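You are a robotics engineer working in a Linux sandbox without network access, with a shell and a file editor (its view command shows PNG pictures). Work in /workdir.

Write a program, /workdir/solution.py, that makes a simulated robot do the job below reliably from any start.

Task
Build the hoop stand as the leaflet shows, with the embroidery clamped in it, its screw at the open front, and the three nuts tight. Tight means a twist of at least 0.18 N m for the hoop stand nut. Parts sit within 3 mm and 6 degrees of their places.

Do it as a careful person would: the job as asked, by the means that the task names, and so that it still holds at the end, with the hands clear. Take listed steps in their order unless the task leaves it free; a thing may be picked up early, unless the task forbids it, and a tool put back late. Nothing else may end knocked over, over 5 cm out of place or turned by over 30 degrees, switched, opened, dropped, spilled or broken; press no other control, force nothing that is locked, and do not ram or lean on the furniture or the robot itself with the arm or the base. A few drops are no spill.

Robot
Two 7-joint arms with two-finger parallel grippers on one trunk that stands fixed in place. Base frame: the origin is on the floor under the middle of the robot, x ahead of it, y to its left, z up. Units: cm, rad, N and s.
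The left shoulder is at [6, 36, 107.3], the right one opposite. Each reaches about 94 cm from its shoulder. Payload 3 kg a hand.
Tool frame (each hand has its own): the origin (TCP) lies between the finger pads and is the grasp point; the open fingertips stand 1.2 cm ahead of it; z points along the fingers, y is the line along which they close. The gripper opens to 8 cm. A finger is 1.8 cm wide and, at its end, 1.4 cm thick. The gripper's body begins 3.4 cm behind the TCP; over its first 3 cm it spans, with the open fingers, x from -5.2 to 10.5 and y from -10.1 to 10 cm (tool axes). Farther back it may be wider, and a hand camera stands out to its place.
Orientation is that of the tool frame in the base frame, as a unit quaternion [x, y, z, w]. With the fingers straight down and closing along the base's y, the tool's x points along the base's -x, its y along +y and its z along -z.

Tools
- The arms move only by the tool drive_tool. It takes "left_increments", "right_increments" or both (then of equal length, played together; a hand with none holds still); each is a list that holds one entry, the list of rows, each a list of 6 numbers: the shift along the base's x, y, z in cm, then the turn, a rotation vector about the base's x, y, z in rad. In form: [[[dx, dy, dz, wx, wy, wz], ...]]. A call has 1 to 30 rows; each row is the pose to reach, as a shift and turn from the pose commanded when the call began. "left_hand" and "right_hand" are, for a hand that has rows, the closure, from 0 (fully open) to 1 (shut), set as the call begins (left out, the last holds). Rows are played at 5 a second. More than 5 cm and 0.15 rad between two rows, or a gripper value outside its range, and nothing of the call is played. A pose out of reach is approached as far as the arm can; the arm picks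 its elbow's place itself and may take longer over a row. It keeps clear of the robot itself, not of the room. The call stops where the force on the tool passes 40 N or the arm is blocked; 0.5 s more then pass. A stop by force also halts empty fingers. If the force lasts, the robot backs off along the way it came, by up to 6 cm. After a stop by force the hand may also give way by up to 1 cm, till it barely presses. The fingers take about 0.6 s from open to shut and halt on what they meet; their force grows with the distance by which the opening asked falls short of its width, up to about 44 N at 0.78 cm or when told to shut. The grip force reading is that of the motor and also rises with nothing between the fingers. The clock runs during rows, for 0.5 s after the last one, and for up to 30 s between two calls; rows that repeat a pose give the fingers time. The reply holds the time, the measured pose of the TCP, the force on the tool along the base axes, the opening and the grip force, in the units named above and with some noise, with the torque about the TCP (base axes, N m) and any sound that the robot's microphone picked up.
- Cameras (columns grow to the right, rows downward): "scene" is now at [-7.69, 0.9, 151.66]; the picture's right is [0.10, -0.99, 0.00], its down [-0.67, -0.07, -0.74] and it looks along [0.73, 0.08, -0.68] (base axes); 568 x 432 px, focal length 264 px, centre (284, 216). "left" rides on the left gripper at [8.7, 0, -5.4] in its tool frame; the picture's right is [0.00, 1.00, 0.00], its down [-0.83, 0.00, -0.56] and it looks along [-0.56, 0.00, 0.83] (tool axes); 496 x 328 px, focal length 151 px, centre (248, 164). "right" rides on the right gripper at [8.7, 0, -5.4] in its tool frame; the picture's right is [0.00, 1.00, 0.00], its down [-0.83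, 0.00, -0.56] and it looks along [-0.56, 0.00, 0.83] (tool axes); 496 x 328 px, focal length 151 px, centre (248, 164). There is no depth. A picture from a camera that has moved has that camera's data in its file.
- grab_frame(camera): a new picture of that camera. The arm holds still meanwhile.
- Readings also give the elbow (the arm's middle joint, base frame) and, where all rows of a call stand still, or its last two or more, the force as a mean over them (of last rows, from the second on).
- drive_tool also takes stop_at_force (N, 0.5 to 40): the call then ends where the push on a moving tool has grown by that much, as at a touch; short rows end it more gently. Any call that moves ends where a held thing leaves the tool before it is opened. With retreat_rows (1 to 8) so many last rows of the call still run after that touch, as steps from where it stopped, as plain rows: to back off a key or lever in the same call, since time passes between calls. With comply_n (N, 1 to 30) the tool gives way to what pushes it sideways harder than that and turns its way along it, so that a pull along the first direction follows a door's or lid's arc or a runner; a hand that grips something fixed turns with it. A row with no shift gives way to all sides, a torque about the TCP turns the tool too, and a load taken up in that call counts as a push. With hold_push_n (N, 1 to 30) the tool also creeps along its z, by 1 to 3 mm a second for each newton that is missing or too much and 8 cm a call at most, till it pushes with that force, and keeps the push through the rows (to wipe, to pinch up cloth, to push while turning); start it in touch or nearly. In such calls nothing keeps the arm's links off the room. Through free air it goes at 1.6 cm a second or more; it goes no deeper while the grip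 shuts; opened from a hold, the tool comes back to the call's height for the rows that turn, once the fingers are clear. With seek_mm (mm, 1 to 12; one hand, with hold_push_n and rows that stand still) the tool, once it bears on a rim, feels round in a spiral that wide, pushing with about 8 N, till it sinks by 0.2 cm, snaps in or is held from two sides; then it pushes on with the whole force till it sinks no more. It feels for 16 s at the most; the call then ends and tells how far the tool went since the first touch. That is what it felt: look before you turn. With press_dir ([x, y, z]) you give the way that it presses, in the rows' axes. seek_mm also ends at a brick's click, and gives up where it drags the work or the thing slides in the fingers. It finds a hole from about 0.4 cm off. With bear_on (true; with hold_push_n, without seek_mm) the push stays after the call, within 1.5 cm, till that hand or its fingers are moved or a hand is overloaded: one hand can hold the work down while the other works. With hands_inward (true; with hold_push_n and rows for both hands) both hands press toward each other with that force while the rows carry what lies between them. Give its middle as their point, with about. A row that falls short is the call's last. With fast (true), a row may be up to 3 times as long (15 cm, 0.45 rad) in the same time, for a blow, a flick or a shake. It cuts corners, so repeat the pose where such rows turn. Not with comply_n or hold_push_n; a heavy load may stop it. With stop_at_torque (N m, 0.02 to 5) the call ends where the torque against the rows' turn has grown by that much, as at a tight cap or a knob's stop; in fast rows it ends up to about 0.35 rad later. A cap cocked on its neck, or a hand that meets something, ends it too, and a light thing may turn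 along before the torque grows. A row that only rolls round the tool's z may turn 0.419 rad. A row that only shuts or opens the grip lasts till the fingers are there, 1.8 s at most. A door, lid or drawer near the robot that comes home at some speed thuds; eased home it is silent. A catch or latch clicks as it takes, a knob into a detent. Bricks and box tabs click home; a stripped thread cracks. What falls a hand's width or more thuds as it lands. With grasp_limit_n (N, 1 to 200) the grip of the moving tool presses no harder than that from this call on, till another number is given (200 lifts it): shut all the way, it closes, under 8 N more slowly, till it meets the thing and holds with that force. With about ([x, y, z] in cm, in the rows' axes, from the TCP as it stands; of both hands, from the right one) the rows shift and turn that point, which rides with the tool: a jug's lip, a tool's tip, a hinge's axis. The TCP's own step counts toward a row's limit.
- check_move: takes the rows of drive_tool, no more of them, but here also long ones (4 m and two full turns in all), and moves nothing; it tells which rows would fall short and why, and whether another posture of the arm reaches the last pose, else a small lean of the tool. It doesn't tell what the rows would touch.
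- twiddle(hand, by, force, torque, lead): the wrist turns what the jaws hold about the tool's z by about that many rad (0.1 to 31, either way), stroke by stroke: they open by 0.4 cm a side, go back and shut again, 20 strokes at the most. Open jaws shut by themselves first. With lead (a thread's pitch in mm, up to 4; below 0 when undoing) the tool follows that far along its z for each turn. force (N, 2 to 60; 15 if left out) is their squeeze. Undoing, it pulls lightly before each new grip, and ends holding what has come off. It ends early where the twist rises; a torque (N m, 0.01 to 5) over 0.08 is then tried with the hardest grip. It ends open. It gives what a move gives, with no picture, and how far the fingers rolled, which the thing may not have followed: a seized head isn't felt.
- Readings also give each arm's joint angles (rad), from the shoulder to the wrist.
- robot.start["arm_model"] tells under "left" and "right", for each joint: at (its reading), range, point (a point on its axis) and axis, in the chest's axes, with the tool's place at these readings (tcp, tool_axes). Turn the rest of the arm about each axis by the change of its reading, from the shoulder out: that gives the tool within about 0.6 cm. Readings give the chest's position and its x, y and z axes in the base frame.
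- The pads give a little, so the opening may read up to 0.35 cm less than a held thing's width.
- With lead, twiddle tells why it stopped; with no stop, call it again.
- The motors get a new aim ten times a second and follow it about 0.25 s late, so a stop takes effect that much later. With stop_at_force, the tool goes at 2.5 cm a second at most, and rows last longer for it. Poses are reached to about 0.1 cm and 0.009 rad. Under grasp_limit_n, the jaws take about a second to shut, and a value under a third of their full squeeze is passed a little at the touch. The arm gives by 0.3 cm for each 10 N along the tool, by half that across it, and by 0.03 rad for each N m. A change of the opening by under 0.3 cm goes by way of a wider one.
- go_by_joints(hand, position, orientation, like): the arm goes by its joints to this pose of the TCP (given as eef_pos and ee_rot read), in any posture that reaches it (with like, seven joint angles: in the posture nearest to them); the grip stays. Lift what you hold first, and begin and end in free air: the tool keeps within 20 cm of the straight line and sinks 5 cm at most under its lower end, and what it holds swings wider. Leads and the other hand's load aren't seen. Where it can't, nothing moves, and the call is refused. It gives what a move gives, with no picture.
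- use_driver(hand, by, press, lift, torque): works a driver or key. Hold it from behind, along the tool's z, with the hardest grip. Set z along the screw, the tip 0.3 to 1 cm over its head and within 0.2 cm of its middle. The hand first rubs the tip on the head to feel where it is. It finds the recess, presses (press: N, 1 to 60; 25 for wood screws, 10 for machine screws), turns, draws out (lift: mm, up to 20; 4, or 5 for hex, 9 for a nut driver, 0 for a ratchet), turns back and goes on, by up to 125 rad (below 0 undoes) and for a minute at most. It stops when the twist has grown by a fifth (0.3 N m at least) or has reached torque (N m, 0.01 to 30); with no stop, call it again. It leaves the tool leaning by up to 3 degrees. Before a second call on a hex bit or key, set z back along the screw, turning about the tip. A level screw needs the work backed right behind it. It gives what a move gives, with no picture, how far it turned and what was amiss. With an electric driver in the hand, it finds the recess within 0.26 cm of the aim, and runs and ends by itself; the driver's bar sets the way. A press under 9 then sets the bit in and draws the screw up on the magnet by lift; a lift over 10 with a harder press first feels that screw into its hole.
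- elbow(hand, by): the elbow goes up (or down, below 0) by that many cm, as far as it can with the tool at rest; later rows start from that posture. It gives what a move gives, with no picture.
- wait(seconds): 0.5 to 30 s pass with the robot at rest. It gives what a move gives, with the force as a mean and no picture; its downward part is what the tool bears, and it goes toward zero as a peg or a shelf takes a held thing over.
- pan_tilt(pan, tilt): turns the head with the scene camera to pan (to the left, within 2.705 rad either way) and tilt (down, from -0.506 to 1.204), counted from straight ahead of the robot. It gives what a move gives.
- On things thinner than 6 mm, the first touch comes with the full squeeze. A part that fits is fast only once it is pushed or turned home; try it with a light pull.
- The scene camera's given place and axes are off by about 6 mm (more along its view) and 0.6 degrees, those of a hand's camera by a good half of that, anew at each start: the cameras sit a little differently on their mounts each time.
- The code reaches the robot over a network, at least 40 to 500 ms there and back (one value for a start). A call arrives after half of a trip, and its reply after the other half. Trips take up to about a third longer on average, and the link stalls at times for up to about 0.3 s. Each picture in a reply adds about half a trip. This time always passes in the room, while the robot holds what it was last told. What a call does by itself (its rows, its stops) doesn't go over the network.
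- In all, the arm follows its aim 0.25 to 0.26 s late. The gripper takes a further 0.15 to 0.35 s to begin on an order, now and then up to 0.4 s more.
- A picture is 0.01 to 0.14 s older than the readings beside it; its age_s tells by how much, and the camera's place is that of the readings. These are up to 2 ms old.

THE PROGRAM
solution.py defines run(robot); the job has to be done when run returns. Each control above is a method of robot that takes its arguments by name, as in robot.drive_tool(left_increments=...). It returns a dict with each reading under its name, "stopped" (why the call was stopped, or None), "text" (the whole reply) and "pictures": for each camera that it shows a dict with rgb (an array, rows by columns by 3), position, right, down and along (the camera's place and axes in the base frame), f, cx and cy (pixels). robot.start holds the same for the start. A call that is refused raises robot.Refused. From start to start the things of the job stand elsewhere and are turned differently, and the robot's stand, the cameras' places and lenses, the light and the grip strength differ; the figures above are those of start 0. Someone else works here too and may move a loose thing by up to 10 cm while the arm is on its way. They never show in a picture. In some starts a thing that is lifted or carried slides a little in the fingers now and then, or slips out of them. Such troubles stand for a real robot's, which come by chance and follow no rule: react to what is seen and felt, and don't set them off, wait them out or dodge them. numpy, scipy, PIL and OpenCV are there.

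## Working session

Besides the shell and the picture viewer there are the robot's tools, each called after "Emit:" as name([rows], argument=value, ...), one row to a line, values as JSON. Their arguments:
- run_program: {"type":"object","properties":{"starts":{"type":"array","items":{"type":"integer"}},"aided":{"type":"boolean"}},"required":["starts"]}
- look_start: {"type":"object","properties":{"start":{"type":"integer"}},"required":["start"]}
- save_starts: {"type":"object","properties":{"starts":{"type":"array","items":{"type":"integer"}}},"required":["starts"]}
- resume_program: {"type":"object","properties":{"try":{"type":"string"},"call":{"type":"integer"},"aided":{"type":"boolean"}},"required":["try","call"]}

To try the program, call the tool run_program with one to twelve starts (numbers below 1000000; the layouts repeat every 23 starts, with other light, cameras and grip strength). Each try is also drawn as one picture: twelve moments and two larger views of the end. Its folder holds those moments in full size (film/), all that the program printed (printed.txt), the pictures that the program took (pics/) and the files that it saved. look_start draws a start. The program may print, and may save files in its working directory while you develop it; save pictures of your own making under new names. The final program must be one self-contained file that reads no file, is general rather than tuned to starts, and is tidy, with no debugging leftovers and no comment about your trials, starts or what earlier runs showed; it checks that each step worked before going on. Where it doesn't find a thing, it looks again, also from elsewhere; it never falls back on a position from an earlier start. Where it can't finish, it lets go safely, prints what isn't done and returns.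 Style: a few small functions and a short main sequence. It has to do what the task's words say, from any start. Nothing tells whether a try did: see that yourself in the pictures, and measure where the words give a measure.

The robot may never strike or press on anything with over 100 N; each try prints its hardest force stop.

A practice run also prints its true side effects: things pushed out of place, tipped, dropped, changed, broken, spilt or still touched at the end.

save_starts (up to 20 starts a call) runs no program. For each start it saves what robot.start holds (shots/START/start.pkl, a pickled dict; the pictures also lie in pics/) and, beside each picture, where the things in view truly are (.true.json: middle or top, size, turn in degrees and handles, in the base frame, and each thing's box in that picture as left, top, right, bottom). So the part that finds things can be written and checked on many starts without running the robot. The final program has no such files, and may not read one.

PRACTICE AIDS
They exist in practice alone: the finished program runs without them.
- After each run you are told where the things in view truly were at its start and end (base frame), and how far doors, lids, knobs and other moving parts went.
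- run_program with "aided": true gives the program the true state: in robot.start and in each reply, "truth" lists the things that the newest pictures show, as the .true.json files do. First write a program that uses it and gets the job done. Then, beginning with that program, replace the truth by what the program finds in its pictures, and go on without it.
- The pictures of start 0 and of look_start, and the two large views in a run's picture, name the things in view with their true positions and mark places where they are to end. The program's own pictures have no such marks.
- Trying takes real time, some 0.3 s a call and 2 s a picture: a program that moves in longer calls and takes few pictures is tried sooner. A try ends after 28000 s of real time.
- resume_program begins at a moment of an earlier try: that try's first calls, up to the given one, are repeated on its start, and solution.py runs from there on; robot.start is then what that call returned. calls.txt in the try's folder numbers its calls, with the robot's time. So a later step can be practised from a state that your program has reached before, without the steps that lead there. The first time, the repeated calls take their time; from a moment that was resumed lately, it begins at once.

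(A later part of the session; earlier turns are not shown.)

```bash
cd /workdir; ls; wc -l src/*; cat build.sh; cat src/a_model.py
```

```text
build.sh
cal0.py
dev_log.py
dev_rec.py
dv.py
e.py
ed.py
ex11.py
ins.py
lg.sh
lib0.py
meas.py
mkres.py
mos.py
old
pics
rec.py
runs
shots
show.py
sl.py
solution.py
src
start0
t1.py
t10.py
t11.py
t12.py
t13.py
t14.py
t15.py
t16.py
t17.py
t18.py
t2.py
t3.py
t4.py
t5.py
t6.py
t7.py
t8.py
t9.py
tab.py
top.py
tw.py
x1.py
  228 src/a_model.py
  119 src/b_arm.py
  129 src/c_view.py
  265 src/d_find.py
  251 src/e_plan.py
  500 src/f_job.py
 1492 total
#!/bin/bash
# ./build.sh dev  -> logging build;  ./build.sh -> final build
cd /workdir
if [ "$1" = dev ]; then cat src/*.py dev_rec.py dev_log.py > solution.py; else cat src/*.py | grep -vE '^\s*DBG(FIT)?\(' > solution.py; fi
python3 -c "import runpy; runpy.run_path('solution.py')" && wc -l solution.py
"""Builds the hoop stand in the leaflet's order: pins, reels, legs, seat ring, hoop, discs, nuts.

Lengths are in cm and angles in rad. A pose is a 4 x 4 matrix in the robot's base frame.
"""
import contextlib
import functools
import itertools
from dataclasses import dataclass, replace

import cv2
import numpy as np
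from numpy.linalg import inv, norm
from scipy.optimize import least_squares
from scipy.spatial.transform import Rotation

TABLE, FELT, PEG = 74.0, 75.0, 75.6    # heights that parts rest at
UP = np.array([0.0, 0.0, 1.0])


class Setback(Exception):
    """A step went wrong in a way that a new look and another try may mend."""


# ---------------------------------------------------------------- geometry

def pose(x=0.0, y=0.0, z=0.0, yaw=0.0, pitch=0.0, roll=0.0):
    """One pose, or an array of poses where the arguments are arrays."""
    values = np.stack(np.broadcast_arrays(x, y, z, yaw, pitch, roll), -1).astype(float)
    flat = values.reshape(-1, 6)
    poses = np.tile(np.eye(4), (len(flat), 1, 1))
    poses[:, :3, :3] = Rotation.from_euler("ZYX", flat[:, 3:]).as_matrix()
    poses[:, :3, 3] = flat[:, :3]
    return poses.reshape(values.shape[:-1] + (4, 4))


def moved(poses, points):
    return points @ np.swapaxes(poses[..., :3, :3], -1, -2) + poses[..., None, :3, 3]


def raised(poses, height):
    return pose(z=height) @ poses


def distance(a, b):
    return norm(a[..., :3, 3] - b[..., :3, 3], axis=-1)


def is_near(a, b, shift=0.4, turn=0.04):
    return (distance(a, b) < shift) & (np.abs(a - b)[..., :3, :3].max((-1, -2)) < turn)


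def heading(vectors):
    return np.arctan2(vectors[..., 1], vectors[..., 0])


def wrapped(angle, period=2 * np.pi):
    return (angle + period / 2) % period - period / 2


@dataclass(frozen=True)
class Prism:
    """An upright prism: a rectangle (half sizes) grown by a radius, perhaps with a round bore."""
    radius: float
    bottom: float
    top: float
    at: tuple = (0.0, 0.0)
    half: tuple = (0.0, 0.0)
    bore: float = 0.0

    def gap(self, points):
        """About the distance of the points from the prism; negative inside it."""
        x, y = (np.abs(points[..., k] - self.at[k]) - self.half[k] for k in (0, 1))
        out = np.hypot(np.maximum(x, 0), np.maximum(y, 0)) + np.minimum(np.maximum(x, y), 0)
        side = np.maximum(out - self.radius, self.bore - out) if self.bore else out - self.radius
        return np.maximum(side, np.maximum(self.bottom - points[..., 2], points[..., 2] - self.top))

    def rim(self, spacing, inner=False):
        """Points round the prism at height 0, with the normals of its wall there."""
        radius = self.bore if inner else self.radius
        points, normals = [], []
        for k, signs in enumerate([(1, 1), (-1, 1), (-1, -1), (1, -1)]):
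            corner = np.multiply(self.half, signs)
            count = int(radius * np.pi / 2 / spacing) + (1 if any(self.half) else 3)
            angles = list((k + (np.arange(count) + 0.5) / count) * np.pi / 2)
            centres = [corner] * count
            count = int(np.ceil(2 * self.half[k % 2] / spacing))
            angles += [(k + 1) * np.pi / 2] * count
            centres += [corner * (1 - (2 * n + 1) / count * np.eye(2)[k % 2]) for n in range(count)]
            normals += [(np.cos(a), np.sin(a), 0) for a in angles]
            points += [(*(centre + self.at), 0) for centre in centres]
        normals = np.array(normals)
        return points + radius * normals, -normals if inner else normals


def round_about(radius, centre=(0.0, 0.0), first=0.0):
    angles = first + np.radians([0, 120, 240])
    return [(centre[0] + radius * np.cos(a), centre[1] + radius * np.sin(a)) for a in angles]


# ---------------------------------------------------------------- the kit

@dataclass(frozen=True, eq=False)
class Kind:
    """A kind of part. Its frame lies in the middle of its foot, with z along its axis."""
    name: str
    count: int
    body: tuple
    holes: tuple = ()
    colours: tuple = ()     # the first is the one that it is sought by
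    level: float = 0.0      # the height of the section that it is sought by
    signs: tuple = ()       # colours, weights and prisms that it is sought by instead
    folds: int = 0          # its symmetry about z; 0 if it is round
    width: float = 0.0      # where it is gripped
    offset: float = 0.0     # of the grip from the axis
    tips: float = 0.0       # height of the fingertips over its foot
    entry: float = 0.0      # how far it slides down into its place
    drop: float = 0.0       # the last piece of that way, which it falls by itself
    play: float = 0.4       # how far from its place it may be seen when it sits there
    rolls: bool = False     # it may lie on its side
    homes: tuple = ()       # where the board's racks hold it

    @property
    def height(self):
        return max(prism.top for prism in self.body)

    @property
    def radius(self):
        return max(norm(prism.at) + norm(prism.half) + prism.radius for prism in self.body)


RING_CENTRE = (-2.07, 0.0)
MORTISES = round_about(8.8, RING_CENTRE)
PIN_HOLES = [(6.7, 9.0), (6.7, -9.0)]
REEL = dict(body=(Prism(1.38, 0, 0.2), Prism(1.31, 0.2, 3.6), Prism(1.38, 3.6, 3.8)),
            holes=(Prism(0.37, 0, 3.8),), level=1.5, width=2.6, tips=1.2, entry=4.7, rolls=True)

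PLATE = (Prism(1.31, 0.25, 2, half=(7.6, 9.7)),)
SOCKETS = (*(Prism(0.04, 0.5, 2, at, (0.68, 0.68)) for at in MORTISES),
           *(Prism(0.32, 0.5, 2, at) for at in PIN_HOLES))
SEAT, BOSSES = (Prism(7.98, 0, 1, bore=6.3),), tuple(Prism(1, 0, 2.35, at) for at in round_about(8.8))
RIM, CLOTH = Prism(7.6, 0, 1.4, bore=6.85), Prism(6.85, 0, 0.1)
SCREW = Prism(0.25, 0.5, 1.0, (-8.4, -0.6), (0, 1.35))

BASE = Kind("base", 1, PLATE, SOCKETS, ("pale wood", "walnut"), level=1.95, folds=1,
            signs=(("pale wood", 1, PLATE), ("pale wood", -0.5, SOCKETS)))
PIN = Kind("pin", 2, (Prism(0.29, 0.1, 6.05), Prism(0.1, 0, 6.2)), (), ("brass", "glare"),
           level=4.0, width=0.6, tips=3.7, entry=1.5, rolls=True, homes=((-10.5, -19.2), (-10.5, -23.2)))
PURPLE = Kind("purple reel", 1, colours=("purple", "white"), **REEL)
BLUE = Kind("blue reel", 1, colours=("blue", "white"), **REEL)
LEG = Kind("leg", 3, (Prism(0.05, 0, 1.3, half=(0.63, 0.63)), Prism(0.1, 1.3, 9.3, half=(0.9, 0.9)),
                      Prism(0.25, 9.3, 13.25)), (), ("walnut", "steel"),
           level=6.0, folds=4, width=0.5, tips=9.7, entry=1.3, rolls=True,
           homes=((-10.5, 23.5), (-10.5, 28.5), (-10.5, 33.5)))
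RING = Kind("seat ring", 1, SEAT + BOSSES, tuple(Prism(0.37, 0, 2.35, boss.at) for boss in BOSSES), ("wood",),
            level=0.95, signs=(("pale wood", 0.5, SEAT), ("wood", 0.5, SEAT), ("wood", 0.5, BOSSES)),
            folds=3, width=1.7, offset=7.15, tips=0.15, entry=3.95)
HOOP = Kind("hoop", 1, (RIM, CLOTH, SCREW), (), ("wood", "steel"),
            level=0.6, signs=(("white", 1, (Prism(6.85, 0, 1),)), ("steel", 0.5, (SCREW,))),
            folds=1, width=0.75, offset=7.22, tips=0.4, entry=1.4, play=0.27)
DISC = Kind("disc", 3, (Prism(1.77, 0.06, 0.88),), (Prism(0.35, 0, 0.88),), ("walnut",),
            level=0.85, width=3.6, tips=-0.15, entry=1.6, drop=0.4)
NUT = Kind("nut", 3, (Prism(0.7, 0, 0.4), Prism(1.27, 0.4, 1.36)), (Prism(0.28, 0, 1.36),), ("brass", "glare"),
           level=1.0, width=2.6, tips=0.3, entry=0.15)

KINDS = [BASE, HOOP, RING, LEG, PURPLE, BLUE, PIN, DISC, NUT]
STEPS = [*((PIN, pose(*at, 0.5)) for at in PIN_HOLES),
         (PURPLE, pose(*PIN_HOLES[0], 2.0)), (BLUE, pose(*PIN_HOLES[1], 2.0)),
         *((LEG, pose(*at, 0.7)) for at in MORTISES),
         (RING, pose(*RING_CENTRE, 10.0)), (HOOP, pose(*RING_CENTRE, 10.97)),
         *((DISC, pose(*at, 12.35)) for at in MORTISES),
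         *((NUT, pose(*at, 13.8)) for at in MORTISES)]
NUT_HOME, LEAD = 13.22, 0.1 / (2 * np.pi)   # a tight nut's height on the base, and its way down for each rad
SNUG, TIGHT = 0.08, 0.24                    # twists on a nut in N m; the task asks for 0.18

# The felt board with all that stands fixed on and round it.
BOARD = Kind("board", 1, (
    Prism(0, -9, -1, half=(60, 90)),                                            # table
    Prism(0, -1, 0, half=(16.5, 39.0)),                                         # felt and rim
    Prism(0, 0, 1.4, (-10.5, 28.5), (1.8, 7.0)),                                # rack of the legs
    Prism(0, 0, 1.4, (-10.5, -21.2), (1.2, 3.0)),                               # rack of the pins
    *(Prism(1.0, 0, 1.2, (-10.5, y)) for y in (3.6, 10.2, 16.8)),               # pegs of the discs
    *(Prism(1.3, 0, 0.8, at) for at in round_about(7.05, (4.4, 25.5), np.pi)),  # rests of the ring
    *(Prism(0, -1, top, (27.2 + back, 7.9), (10, 22.5))
      for back, top in ((0, 5), (2, 10), (4, 15), (6, 20), (8, 26))),           # leaflet
    Prism(0, -9, 90, (0, 70), (90, 10))))                                       # wall

# Sections of a finger: place along the tool's z, half width, inner and outer face from the opening.
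FINGER = [(1.2, 0.9, 0.0, 1.4), (-0.8, 0.9, 0.0, 1.5), (-3.4, 1.1, 1.0, 3.0)]


@dataclass(eq=False)
class Thing:
    kind: Kind
    pose: np.ndarray
    slot: np.ndarray = None     # its pose on the base, once it is built in
    twist: float = 0.0          # N m that a nut has been drawn to


def without(things, *left_out):
    return [thing for thing in things if thing not in left_out]


def gap(points, things, far=3.0):
    """The distance of each point from the nearest of the things, if that is less than far."""
    flat = points.reshape(-1, 3).astype(np.float32)
    least = np.full(len(flat), far, np.float32)
    for thing in things:
        local = moved(inv(thing.pose).astype(np.float32), flat)
        for prism in thing.kind.body:
            near = np.flatnonzero((local[:, 2] < prism.top + far)
                                  & (np.abs(local[:, 1] - prism.at[1]) < prism.half[1] + prism.radius + far))
            least[near] = np.minimum(least[near], prism.gap(local[near]))
    return least.reshape(points.shape[:-1])


@functools.cache
def hull(kind):
    """Points all over the surface of a kind of part."""
    return np.concatenate([prism.rim(1.2)[0] + UP * z for prism in kind.body
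                           for z in np.linspace(prism.bottom, prism.top, int((prism.top - prism.bottom) / 1.2) + 2)])


def lies(where):
    return abs(where[2, 2]) < 0.6


def middle(thing):
    return moved(thing.pose, UP[None] * thing.kind.height / 2)[0]
```

```bash
cd /workdir; cat src/b_arm.py; cat src/c_view.py
```

```text
# ---------------------------------------------------------------- arms

DOWN = np.diag([-1.0, 1.0, -1.0, 1.0])


def tool(x, y, z, yaw=0.0, tilt=0.0):
    """A pose of the tool with the fingers down, leaning away from the camera by tilt."""
    return pose(x, y, z, yaw, -np.asarray(tilt)) @ DOWN


class Arm:
    def __init__(self, robot, name):
        self.robot, self.name = robot, name
        self.side = 1 if name == "left" else -1
        self.shoulder = np.array([6.0, 36.0 * self.side, 107.3])
        self.rest = tool(54, 36 * self.side, 104)
        self.mount = np.eye(4)
        self.shunned = []               # poses that the arm did not get to
        self.load = self.hold = None    # what the fingers hold, and its pose in the tool's frame
        self.read(robot.wait(seconds=0.5))
        self.aim = self.pose            # the pose that the robot was last told

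    def read(self, reply):
        self.pose = pose(*reply[self.name + "_eef_pos"])
        self.pose[:3, :3] = Rotation.from_quat(reply[self.name + "_ee_rot"]).as_matrix()
        self.width = reply[self.name + "_width"]
        self.twist = reply[self.name + "_wrist_torque"][2]
        self.elbow = np.array(reply[self.name + "_elbow"])
        return reply["stopped"]

    def coordinates(self, poses):
        """Position, yaw, pitch and roll, with the yaw counted as the wrist can turn to it."""
        turns = (poses @ DOWN)[..., :3, :3]
        angles = Rotation.from_matrix(turns.reshape(-1, 3, 3)).as_euler("ZYX").reshape(turns.shape[:-1])
        middle = heading(poses[..., :3, 3] - self.shoulder) - self.side * np.pi / 4
        angles[..., 0] = middle + wrapped(angles[..., 0] - middle)
        return np.concatenate([poses[..., :3, 3], angles], -1)

    def turn(self, poses):
        """How far the wrist is turned from the middle of its range."""
        bearing = heading(poses[..., :3, 3] - self.shoulder)
        return wrapped(heading(poses[..., :3, 1]) - np.pi / 2 - bearing + self.side * np.pi / 4)

    def between(self, corners, step, turn):
        """The poses along a path, at most a step and a turn apart, without its first corner."""
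        poses = []
        for a, b in itertools.pairwise(self.coordinates(np.array(corners))):
            count = int(max(norm((b - a)[:3]) / step, norm((b - a)[3:]) / turn)) + 1
            poses.extend(pose(*np.linspace(a, b, count + 1)[1:].T) @ DOWN)
        return poses

    def rows(self, poses):
        poses = np.array(poses)
        turns = Rotation.from_matrix(poses[:, :3, :3] @ self.aim[:3, :3].T).as_rotvec()
        return {self.name + "_increments": [np.c_[poses[:, :3, 3] - self.aim[:3, 3], turns].tolist()]}

    def drive(self, poses, opening=None, **options):
        if opening is not None:
            options[self.name + "_hand"] = float(np.clip(1 - opening / 8, 0, 1))
        stopped = self.read(self.robot.drive_tool(**self.rows(poses), **options))
        told = poses[-1]
        if stopped:     # the aim stays on the line of the rows, as far along as the tool got
            way, short = (told - self.aim)[:3, 3], (told - self.pose)[:3, 3]
            told = pose(*short - way * (way @ short) / (way @ way + 1e-6)) @ self.pose
        self.aim = 0.6 * told + 0.4 * self.pose if is_near(told, self.pose) else self.pose
        return stopped

    def move(self, *corners, step=3.0, turn=0.14, mind_elbow=False, **options):
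        """Goes along the corners and comes to rest. Tells why it was stopped, if it was."""
        poses = self.between([self.aim] + [c for c in corners for _ in range(2)], step, turn)
        swing = abs(self.turn(poses[-1]) - self.turn(self.aim)) if mind_elbow else 0
        for part in np.array_split(np.array(poses), max(len(poses) // 24, int(swing)) + 1):
            lead_in = self.between([self.aim, part[0]], step + 0.5, turn + 0.005)
            stopped = self.drive([*lead_in, *part[1:], part[-1]][:30], **options)
            if mind_elbow:
                self.raise_elbow()
            if stopped or distance(self.pose, part[-1]) > 2:
                return stopped or "out of reach"
        return None

    def meets_something(self, goal):
        """Goes gently to the goal. Tells whether a touch stopped it, and did so again on a second try."""
        return all(self.move(goal, step=0.5, stop_at_force=6) for _ in range(2))

    def grip(self, opening):
        self.drive([self.aim] * 4, opening)

    def raise_elbow(self):
        """Brings the elbow back up if it has swung out to the side."""
        wrist, elbow = self.posture(self.pose)[1][1] - self.shoulder, self.elbow - self.shoulder
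        if abs(np.cross(wrist, elbow)[2]) > 4.5 * norm(wrist[:2]):
            with contextlib.suppress(self.robot.Refused):
                self.read(self.robot.elbow(hand=self.name, by=15))
            DBG('elbow', self.name, (elbow + self.shoulder).round(), self.elbow.round())

    def look(self):
        picture = self.robot.grab_frame(camera=self.name)["pictures"][self.name]
        return View(picture, self.pose, self.width, self.mount)

    def posture(self, poses):
        """For poses of the tool: how much reach is to spare (cm), and points in the wrist and forearm."""
        along = poses[..., :3, 2]
        flange = poses[..., :3, 3] - 20.7 * along
        out = flange - self.shoulder
        out = out - along * (out * along).sum(-1, keepdims=True)
        out /= norm(out, axis=-1, keepdims=True)
        wrist = flange - 8.8 * out
        span = wrist - self.shoulder
        length, bearing = norm(span, axis=-1), heading(span)
        dip = np.arccos(np.minimum((length ** 2 + 477) / (78.6 * length), 1)) - np.arcsin(span[..., 2] / length) + 0.21
        ahead = np.stack([np.cos(bearing), np.sin(bearing), 0 * bearing], -1)
        bend = np.pi / 2 - dip - np.arctan2((along * ahead).sum(-1), -along[..., 2])
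        turn = np.abs(self.turn(poses))
        spare = np.min([71.3 - length, length - 33, 10 * (bend + 0.35 - 0.1 * self.side), 10 * (2.75 - turn)], 0)
        forearm = ahead * np.cos(dip)[..., None] - UP * np.sin(dip)[..., None]
        across = np.cross(along, out)
        return spare, np.stack([flange, wrist, wrist + 7 * across, wrist - 7 * across, wrist - 9 * forearm], -2)


# ---------------------------------------------------------------- pictures

# Ranges of log(red / green), log(blue / green) and log(green), all counted from the felt's.
COLOURS = {
    "pale wood": [(0.36, 0.7), (-0.33, 0.05), (0.15, 2)],
    "wood": [(0.38, 0.7), (-0.7, -0.05), (-0.3, 2)],
    "walnut": [(0.36, 0.85), (-0.4, 0.22), (-3, 0.2)],
    "brass": [(0.15, 0.9), (-4, -0.38), (-2, 2)],
    "glare": [(0.15, 0.7), (-0.6, 0.3), (0.3, 3)],
    "steel": [(0.17, 0.39), (0.02, 0.4), (-1, 2)],
    "white": [(0.17, 0.39), (0.02, 0.4), (0.0, 2)],
    "purple": [(0.4, 1.2), (0.5, 2), (-3, 1)],
    "blue": [(-0.6, 0.25), (0.45, 2), (-3, 1)],
}


class View:
    """A picture of a hand camera. Its mount is the camera's true pose in its stated one."""

    def __init__(self, picture, hand, opening, mount):
        self.rgb = picture["rgb"].astype(np.float32)
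        self.stated = pose(*picture["position"])
        axes = np.c_[picture["right"], picture["down"], picture["along"]]
        self.stated[:3, :3] = Rotation.from_matrix(axes).as_matrix()
        self.focal, self.centre = picture["f"], np.array([picture["cx"], picture["cy"]]) - 0.5
        self.camera = self.stated @ mount
        self.open = self.unhidden(hand, opening)
        red, green, blue = cv2.split(cv2.GaussianBlur(self.rgb, (0, 0), 1) + 1)
        self.felt = ((green > 1.15 * red) & (green > 1.03 * blue)) * self.open
        felt = np.median(self.rgb[self.felt > 0], 0) if self.felt.sum() > 300 else np.array([67, 88, 72])
        self.even = ((self.rgb + 3) / (felt + 3)).astype(np.float32)
        self.shares = {}

    def share(self, *colours):
        """From 0 to 1 for each pixel: how well it has one of these colours."""
        for colour in set(colours) - set(self.shares):
            red, green, blue = cv2.split(np.log(cv2.GaussianBlur(self.even, (0, 0), 0.6)))
            inside = [np.minimum(value - low, high - value) / soft for value, (low, high), soft
                      in zip((red - green, blue - green, green), COLOURS[colour], (0.08, 0.12, 0.4))]
            self.shares[colour] = np.clip(np.min(inside, 0) + 0.5, 0, 1) * self.open
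        return np.max([self.shares[colour] for colour in colours], 0)

    def unhidden(self, hand, opening):
        """1 where the gripper does not hide the scene."""
        mask = np.ones(self.rgb.shape[:2], np.float32)
        pieces = [[(x, y, z) for x in (-2, 2) for y in (-11, 11) for z in (-3.7, -6)]]
        for side, (a, b) in itertools.product((-1, 1), itertools.pairwise(FINGER)):
            pieces.append([(x, side * (opening / 2 + y), z) for z, half, *across in (a, b)
                           for x in (-half, half) for y in across])
        for piece in pieces:
            corners = self.pixels(moved(hand, np.array(piece))).round().astype(np.int32)
            cv2.fillConvexPoly(mask, cv2.convexHull(corners), 0)
        return cv2.erode(mask, np.ones((5, 5)))

    def pixels(self, points):
        local = (points - self.camera[:3, 3]) @ self.camera[:3, :3]
        return self.centre + self.focal * local[..., :2] / np.maximum(local[..., 2:], 0.05)

    def ground(self, pixels, height):
        """Where the rays of these pixels meet a level plane."""
        rays = np.c_[(pixels - self.centre) / self.focal, np.ones(len(pixels))] @ self.camera[:3, :3].T
        return self.camera[:3, 3] + rays * (height - self.camera[2, 3]) / rays[:, 2:]

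    def grain(self, points):
        """The length that one pixel covers on a level surface at these points."""
        rays = points - self.camera[:3, 3]
        return (rays ** 2).sum(-1) / np.maximum(-rays[..., 2], 1) / self.focal


def sample(image, pixels, how=cv2.INTER_LINEAR):
    return cv2.remap(image, pixels.astype(np.float32), None, how)


def level_grid(frame, half, step, height=0.0):
    x, y = np.meshgrid(*(np.arange(-h, h, step) for h in half), indexing="ij")
    return moved(frame, np.stack([x, y, np.full_like(x, height)], -1))


def felt_matches(views, board, window):
    """For each pair of views, the pixels that show the same fibres of the felt."""
    step, half = 0.1, 12
    grid = level_grid(board, (20, 42), step)
    textures, usable = [], []
    for view in views:
        pixels = view.pixels(grid)
        grey = sample(np.log(view.rgb.sum(-1) + 10), pixels, cv2.INTER_CUBIC)
        textures.append(cv2.GaussianBlur(grey, (0, 0), 1.2) - cv2.GaussianBlur(grey, (0, 0), 4))
        felt = (sample(view.felt, pixels) > 0.5) & (view.grain(grid) < 0.3)
        usable.append(cv2.blur(felt.astype(np.float32), (2 * half + 9,) * 2) > 0.995)
    wide = half + window
    for a, b in itertools.combinations(range(len(views)), 2):
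        here, there = [], []
        for i, j in wide + 16 * np.argwhere((usable[a] & usable[b])[wide:-wide:16, wide:-wide:16]):
            match = cv2.matchTemplate(textures[b][i - wide:i + wide + 1, j - wide:j + wide + 1],
                                      textures[a][i - half:i + half + 1, j - half:j + half + 1],
                                      cv2.TM_CCOEFF_NORMED)
            u, v = np.unravel_index(match.argmax(), match.shape)
            if match[u, v] > 0.55 and 0 < min(u, v) and max(u, v) < 2 * window:
                shift = np.array([u + vertex(*match[u - 1:u + 2, v]), v + vertex(*match[u, v - 1:v + 2])])
                here.append(grid[i, j])
                there.append(grid[i, j] + board[:3, :2] @ (shift - window) * step)
        if here:
            yield views[a], views[a].pixels(np.array(here)), views[b], views[b].pixels(np.array(there))


def vertex(before, peak, after):
    """Where between three samples their parabola has its top."""
    return np.clip((after - before) / (2 * (2 * peak - before - after) + 1e-9), -1, 1)


def calibrate(views, board):
    """Finds the camera mount under which all views agree about the felt, and gives it to them."""
    def mismatch(values):
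        for view in views:
            view.camera = view.stated @ pose(*values)
        return np.concatenate([a.ground(p, FELT) - b.ground(q, FELT) for a, p, b, q in pairs])[:, :2].ravel()

    values = np.zeros(6)
    for window in (22, 6, 3):
        pairs = list(felt_matches(views, board, window))
        if sum(len(pair[1]) for pair in pairs) < 40:
            raise Setback("too little felt was seen to check the camera")
        for loss in ("soft_l1", "cauchy"):
            values = least_squares(mismatch, values, loss=loss, f_scale=0.03).x
        left = mismatch(values)
    DBG('cal', len(left) // 2, np.median(np.abs(left)).round(4), values.round(4))
    return pose(*values)
```

```bash
cd /workdir; cat src/d_find.py
```

```text
# ---------------------------------------------------------------- finding things

@functools.cache
def edges(kind):
    """Samples of the level edges: points, normals of the wall, and +1 on top or -1 below."""
    spacing = 0.35 if kind.radius > 5 else 0.15
    found = []
    for prism in (prism for prism in kind.body if prism.radius + prism.half[0] > 0.2):
        for inner in (False, True)[:1 + bool(prism.bore)]:
            points, normals = prism.rim(spacing, inner)
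            found += [(points + UP * prism.top, normals, 1), (points + UP * prism.bottom, normals, -1)]
    for hole in kind.holes:
        points, normals = hole.rim(0.15)
        found.append((points + UP * hole.top, -normals, 1))
    return [np.concatenate(part) for part in zip(*((p, n, np.full(len(p), f)) for p, n, f in found))]


def outline(thing, view, others):
    """The edges of a thing that a view shows: points in its frame, and outward normals in the picture."""
    eye = moved(inv(thing.pose), view.camera[None, :3, 3])[0]
    points, normals, faces = edges(thing.kind)
    rays = (eye - points) / norm(eye - points, axis=1, keepdims=True)
    wall, lid = (rays * normals).sum(1), rays[:, 2] * faces
    shown = (lid > 0.1) | (wall > 0.3)
    outward = np.where(lid[:, None] > 0.1, normals, UP * faces[:, None])
    found = [(points[shown], np.cross(UP, normals[shown]), outward[shown])]
    for prism in thing.kind.body:
        rim, normals = prism.rim(prism.radius / 30)
        facing = ((eye - rim) * normals).sum(1) > 0
        heights = np.arange(prism.bottom + 0.2, prism.top - 0.1, 0.15)[:, None]
        for k in np.flatnonzero(facing != np.roll(facing, 1)):
            side = np.cross(eye - rim[k], UP)
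            side *= np.sign(side[:2] @ (rim[k, :2] - prism.at)) / norm(side)
            found.append((rim[k] + UP * heights, UP + 0 * heights, side + 0 * heights))
    points, along, outward = (np.concatenate(part) for part in zip(*found))
    pixels, along, outward = (view.pixels(moved(thing.pose, points + 0.01 * d)) for d in (0, along, outward))
    normals = (along - pixels) @ [[0, 1], [-1, 0]]
    normals *= (np.sign((normals * (outward - pixels)).sum(1)) / (norm(normals, axis=1) + 1e-9))[:, None]
    rays = moved(thing.pose, points[:, None] + (eye - points)[:, None] * np.linspace(0.08, 0.85, 24)[:, None] ** 2)
    clear = gap(rays, [thing, *others], far=0.0).min(1) > -0.02
    clear &= sample(view.open, pixels[None] + 3 * normals * [[[1]], [[-1]]]).min(0) > 0.9
    return points[clear], normals[clear]


def nearest_edges(view, colours, pixels, normals, span):
    """How far along each normal the picture has an edge of such a colour, and how clear that is."""
    steps = np.arange(-span - 2, span + 2.1, 0.5)
    lines = pixels[:, None] + normals[:, None] * steps[:, None]
    tones = sample(view.even, lines, cv2.INTER_CUBIC) @ [[0.15, 1, 0], [0.15, -1, -0.7], [0.1, 0, 0.7]]
    slope = norm(tones[:, 5:-1] - tones[:, 2:-4] + tones[:, 4:-2] - tones[:, 1:-5], axis=-1)
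    slope /= 2 * tones[..., 0].mean(1, keepdims=True) + 0.2
    own = sample(view.share(*colours), lines)
    peak = slope[:, 1:-1]
    worth = peak * (peak >= np.maximum(slope[:, :-2], slope[:, 2:])) * (own[:, :-8] + 0.03) * (1 - 0.6 * own[:, 8:])
    worth *= 1 - 0.4 * (steps[4:-4] / span) ** 2
    rows, best = np.arange(len(lines)), worth.argmax(1)
    shift = steps[best + 4] + 0.5 * vertex(*(slope[rows, best + k] for k in range(3)))
    return shift, np.clip(worth[rows, best] / 0.1 - 0.2, 0, 1)


def fit(thing, views, others, play, frame=None, search=0.6):
    """Fits the thing's outline to the pictures. Returns its pose and the share of the outline that agrees.

    play says how freely it may shift along and turn about the frame's axes, in the order of pose().
    """
    frame = thing.pose if frame is None else frame
    rest, play, values = inv(frame) @ thing.pose, np.array(play, float), np.zeros(6)
    for stage, reach in enumerate(search * np.array([1, 0.7, 0.4, 0.2, 0.1])):
        now = Thing(thing.kind, frame @ pose(*values * play) @ rest)
        if stage in (0, 2):
            outlines = [(view, *outline(now, view, others)) for view in views]
        seen = []
        for view, points, normals in outlines:
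            if len(points) > 5:
                pixels = view.pixels(moved(now.pose, points))
                span = int(np.clip(reach * view.focal / distance(view.camera, now.pose) + 1, 2, 16))
                shift, worth = nearest_edges(view, thing.kind.colours, pixels, normals, span)
                seen.append((view, points, normals, pixels + normals * shift[:, None], worth, span + 0 * worth))
        if not seen:
            return thing.pose, 0.0
        worth, span = (np.concatenate([entry[k] for entry in seen]) for k in (4, 5))
        for softness in (0.6, 0.4, 0.25, 0.25):
            trials = frame @ pose(*((values + 1e-3 * np.eye(7, 6, -1)) * play).T) @ rest
            errors = np.concatenate([((view.pixels(moved(trials, points)) - found) * normals).sum(-1)
                                     for view, points, normals, found, *_ in seen], 1)
            slopes = (errors[1:] - errors[0]) / 1e-3
            weighted = slopes * 0.5 * worth / (1 + (errors[0] / (softness * span)) ** 2)
            values -= np.linalg.solve(weighted @ slopes.T + np.eye(6), weighted @ errors[0] + values)
    DBGFIT(locals())
    return frame @ pose(*values * play) @ rest, float((worth * (np.abs(errors[0]) < 1)).sum() / (len(worth) + 8))


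def consensus(views, grid, image):
    """The mean of what the views show at the points of a grid, the sharper ones counting more."""
    total = weight = 1e-3
    for view in views:
        pixels, sharpness = view.pixels(grid), view.grain(grid) ** -2
        total = total + sharpness * sample(image(view), pixels)
        weight = weight + sharpness * sample(view.open, pixels)
    return (total / (weight + 0.05)).astype(np.float32)


def find_board(views):
    grid = level_grid(pose(78, 0, FELT), (35, 70), 0.2)
    felt = (consensus(views, grid, lambda view: view.felt) > 0.35).astype(np.uint8)
    points = grid[cv2.morphologyEx(felt, cv2.MORPH_OPEN, np.ones((7, 7))) > 0]
    if len(points) < 1000:
        raise Setback("the felt board is not in sight")
    (x, y), _, angle = cv2.minAreaRect(points[:, :2].astype(np.float32))
    return Thing(BOARD, pose(x, y, FELT, wrapped(np.radians(angle), np.pi / 2)))


def guesses(kind, views, board, rest):
    """Likely poses of things of a kind that rest in this way (a pose over the board's middle)."""
    step, lying = 0.2, lies(rest)
    level = rest[2, 3] + rest[2, 2] * kind.level
    grid = level_grid(board @ pose(-2, 2), (22, 54), step, level)
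    folds = 1 if lying else kind.folds
    yaws = np.arange(0, 2 * np.pi / folds - 0.01, np.radians(7.5)) if folds else [0.0]
    size = round((kind.height / 2 if lying else kind.radius) / step) + 5.49
    patch = level_grid(pose(step / 2, step / 2), (size * step, size * step), step, level)
    scores = np.zeros((len(yaws), *grid.shape[:2]), np.float32)
    for colour, weight, prisms in kind.signs or [(kind.colours[0], 1, kind.body)]:
        votes = np.maximum(consensus(views, grid, lambda view: view.share(colour) - view.felt), 0)
        for score, yaw in zip(scores, yaws):
            local = moved(inv(pose(yaw=yaw) @ rest), patch)
            gaps = np.min([prism.gap(local) for prism in prisms], 0)
            inside, around = gaps <= 0, (gaps > 0.3) & (gaps < 0.9)
            score += weight * cv2.filter2D(votes, -1, inside / inside.sum() - around / around.sum())
    best, turn = scores.max(0), scores.argmax(0)
    peaks = np.argwhere((best == cv2.dilate(best, np.ones((13, 13)))) & (best > 0.15))
    peaks = sorted(map(tuple, peaks), key=lambda peak: -best[peak])[:2 * kind.count]
    return [pose(*grid[peak][:2], FELT, heading(board[:2, 0]) + yaws[turn[peak]]) @ rest for peak in peaks]


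def nearest_views(views, point, count=5):
    showing = [view for view in views if sample(view.open, view.pixels(point[None, None]))[0, 0] > 0.5]
    return sorted(showing, key=lambda view: view.grain(point))[:count]


def thickness(kind):
    """The height of the axis of a part that lies on its side."""
    return max(prism.half[0] + prism.radius for prism in kind.body)


def on_side(kind):
    """The pose of a part that lies on its side, with its middle over the origin."""
    return pose(-kind.height / 2, 0, thickness(kind), pitch=np.pi / 2)


def rested(thing, board):
    """The thing's pose set level on the surface that it is nearly on, if there is one."""
    kind, where = thing.kind, thing.pose
    if lies(where):
        turn, lift = pose(yaw=heading(where[:3, 2]), pitch=np.pi / 2), thickness(kind)
    else:
        turn, lift = pose(yaw=heading(where[:3, 0])), kind.height / 2
    x, y, z = middle(thing)
    on_board = gap(np.array([x, y, FELT - 0.5]), [board]) < 0
    floors = [FELT, FELT + 2] + [PEG] * (kind is DISC) if on_board else [TABLE]
    floor = min(floors, key=lambda floor: abs(z - lift - floor))
    if kind is RING or z - lift - floor > 0.33 or turn[:3, 2] @ where[:3, 2] < np.cos(0.3 / kind.radius):
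        return where
    return pose(x, y, floor + lift) @ turn @ pose(z=-kind.height / 2)


def track(thing, views, things, search=0.3, needed=0.45):
    """Corrects the pose of a thing from pictures. Tells whether they show it about there.

    One picture tells the distance of a small thing poorly, so there only a clear difference counts.
    """
    kind = thing.kind
    play = [search, search, 0.01, 0.05 if kind.folds or lies(thing.pose) else 0, 0, 0]
    if kind is RING:
        play[2], play[4], play[5] = 0.1, 0.02, 0.02
    where, support = fit(thing, views, without(things, thing), play, pose(*middle(thing)), search)
    doubt = 0.45 if len(views) == 1 and kind.radius < 5 else 0
    DBG('track', thing, where, support)
    if support > max(needed, 0.5) and distance(where, thing.pose) > doubt:
        thing.pose = where
    return support > needed


def seen_hold(arm, view, things):
    """The pose of the arm's load in the hand, as the hand's own camera shows it."""
    kind, where = arm.load.kind, arm.pose @ arm.hold
    _, unmoved = fit(Thing(kind, where), [view], things, (0.03, 0.03, 0.03, 0.002, 0.002, 0.002), arm.pose, 0.1)
    if kind.offset:
        frame, tips = arm.pose, [(0, 0)] + [(0.09, 0), (-0.09, 0), (0, 0.09), (0, -0.09)] * (unmoved < 0.45)
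        starts = [frame @ pose(pitch=pitch, roll=roll) @ arm.hold for pitch, roll in tips]
        play, needed = (0.1, 0.05, 0.1, 0.05, 0.05, 0.02), max(unmoved - 0.05, 0.3)
    else:
        frame = arm.pose @ pose(pitch=np.arctan2(-arm.hold[0, 2], -arm.hold[2, 2]))
        starts = where @ pose(z=np.array([0, -0.6, -1.2, -1.8]))
        play, needed = (0.02, 0.02, 0.3, 0.003, 0.08 if kind is LEG else 0.005, 0.003), max(unmoved + 0.08, 0.6)
    fits = []
    for seen in starts:
        for search in (0.9, 0.35):
            seen, support = fit(Thing(kind, seen), [view], things, play, frame, search)
        fits.append((support, seen))
    support, seen = max(fits, key=lambda entry: entry[0])
    DBG('hold', arm, seen, unmoved, support)
    if support < needed or kind is PIN and distance(seen, where) < 0.5:
        return arm.hold
    return inv(arm.pose) @ seen


def is_gone(thing, view):
    """Whether a view shows bare felt where a thing should be."""
    pixels = view.pixels(moved(thing.pose, hull(thing.kind)))[None]
    shown, bare = sample(view.open, pixels), sample(cv2.erode(view.felt, np.ones((5, 5))), pixels)
    DBG('gone', thing, shown.mean(), bare.mean(), distance(view.camera, thing.pose))
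    return distance(view.camera, thing.pose) < 50 * thing.kind.width and bare.mean() > 0.08 + 0.2 * shown.mean()


def askew(kind, goal):
    """Poses in which a part may be at its goal: in its place, or, if it is wide, caught on one side."""
    turns = np.radians(np.arange(0, 360, 60))
    tipped = [goal @ pose(z=lift, pitch=0.13 * np.cos(turn), roll=0.13 * np.sin(turn))
              for lift in np.arange(1.0, kind.entry, 1.5) for turn in turns]
    return [goal] + (tipped if kind.offset else [])


def is_apart(thing, board, others):
    """Whether a thing can be where it seems to be, beside the others."""
    points = hull(thing.kind)
    points = points[points[:, 2] >= thing.kind.entry] if thing.kind.homes else points   # its foot may be in a hole
    if gap(middle(thing), [board]) < -0.3 or np.mean(gap(moved(thing.pose, points), others) < -0.3) > 0.15:
        return False
    return all(norm((middle(thing) - middle(other)) * (1, 1, other.kind is not thing.kind)) > 1 for other in others)


def find(kind, count, views, known, hints, riders=()):
    """Up to so many things of a kind, apart from the known ones, of which the board is the first.

    hints are the poses to try first; riders are parts built onto the thing, which hide some of it.
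    """
    board, found = known[0].pose, []
    floors = (0, 2, 11) if kind in (HOOP, DISC, NUT) else (0, 2)
    rests = [pose(z=floor + 0.4 * (kind in (RING, DISC))) for floor in floors]
    if kind.rolls:
        rests[1:1] = [raised(on_side(kind), floor) for floor in (0, -1, 2, 1)]
    first = hints + [board @ pose(*home) for home in kind.homes]
    for batch in itertools.chain([first], (guesses(kind, views, board, rest) for rest in rests)):
        rated = []
        for where in batch:
            thing, lean = Thing(kind, where), 0.1 if kind.offset or lies(where) else 0.02
            rise = 0.01 if batch is first and not kind.offset else 0.7
            play = (0.5, 0.5, rise, 0.1 if kind.folds or lies(where) else 0, lean, lean)
            for search in (0.5, 0.4) if rise < 0.1 else (1.2, 0.8, 0.4):
                near = nearest_views(views, middle(thing))
                others = known + found + [Thing(rider.kind, thing.pose @ rider.slot) for rider in riders]
                thing.pose, support = fit(thing, near, others, play, pose(*middle(thing)), search)
            thing.pose = rested(thing, known[0])
            rated.append((support, thing, near, others))
        for support, thing, near, others in sorted(rated, key=lambda entry: -entry[0]):
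            DBG('guess', thing, thing.pose, support)
            if support > 0.52 and is_apart(thing, known[0], known[1:] + found):
                track(thing, near, others)
                found.append(thing)
            if len(found) == count:
                return found
    return found
```

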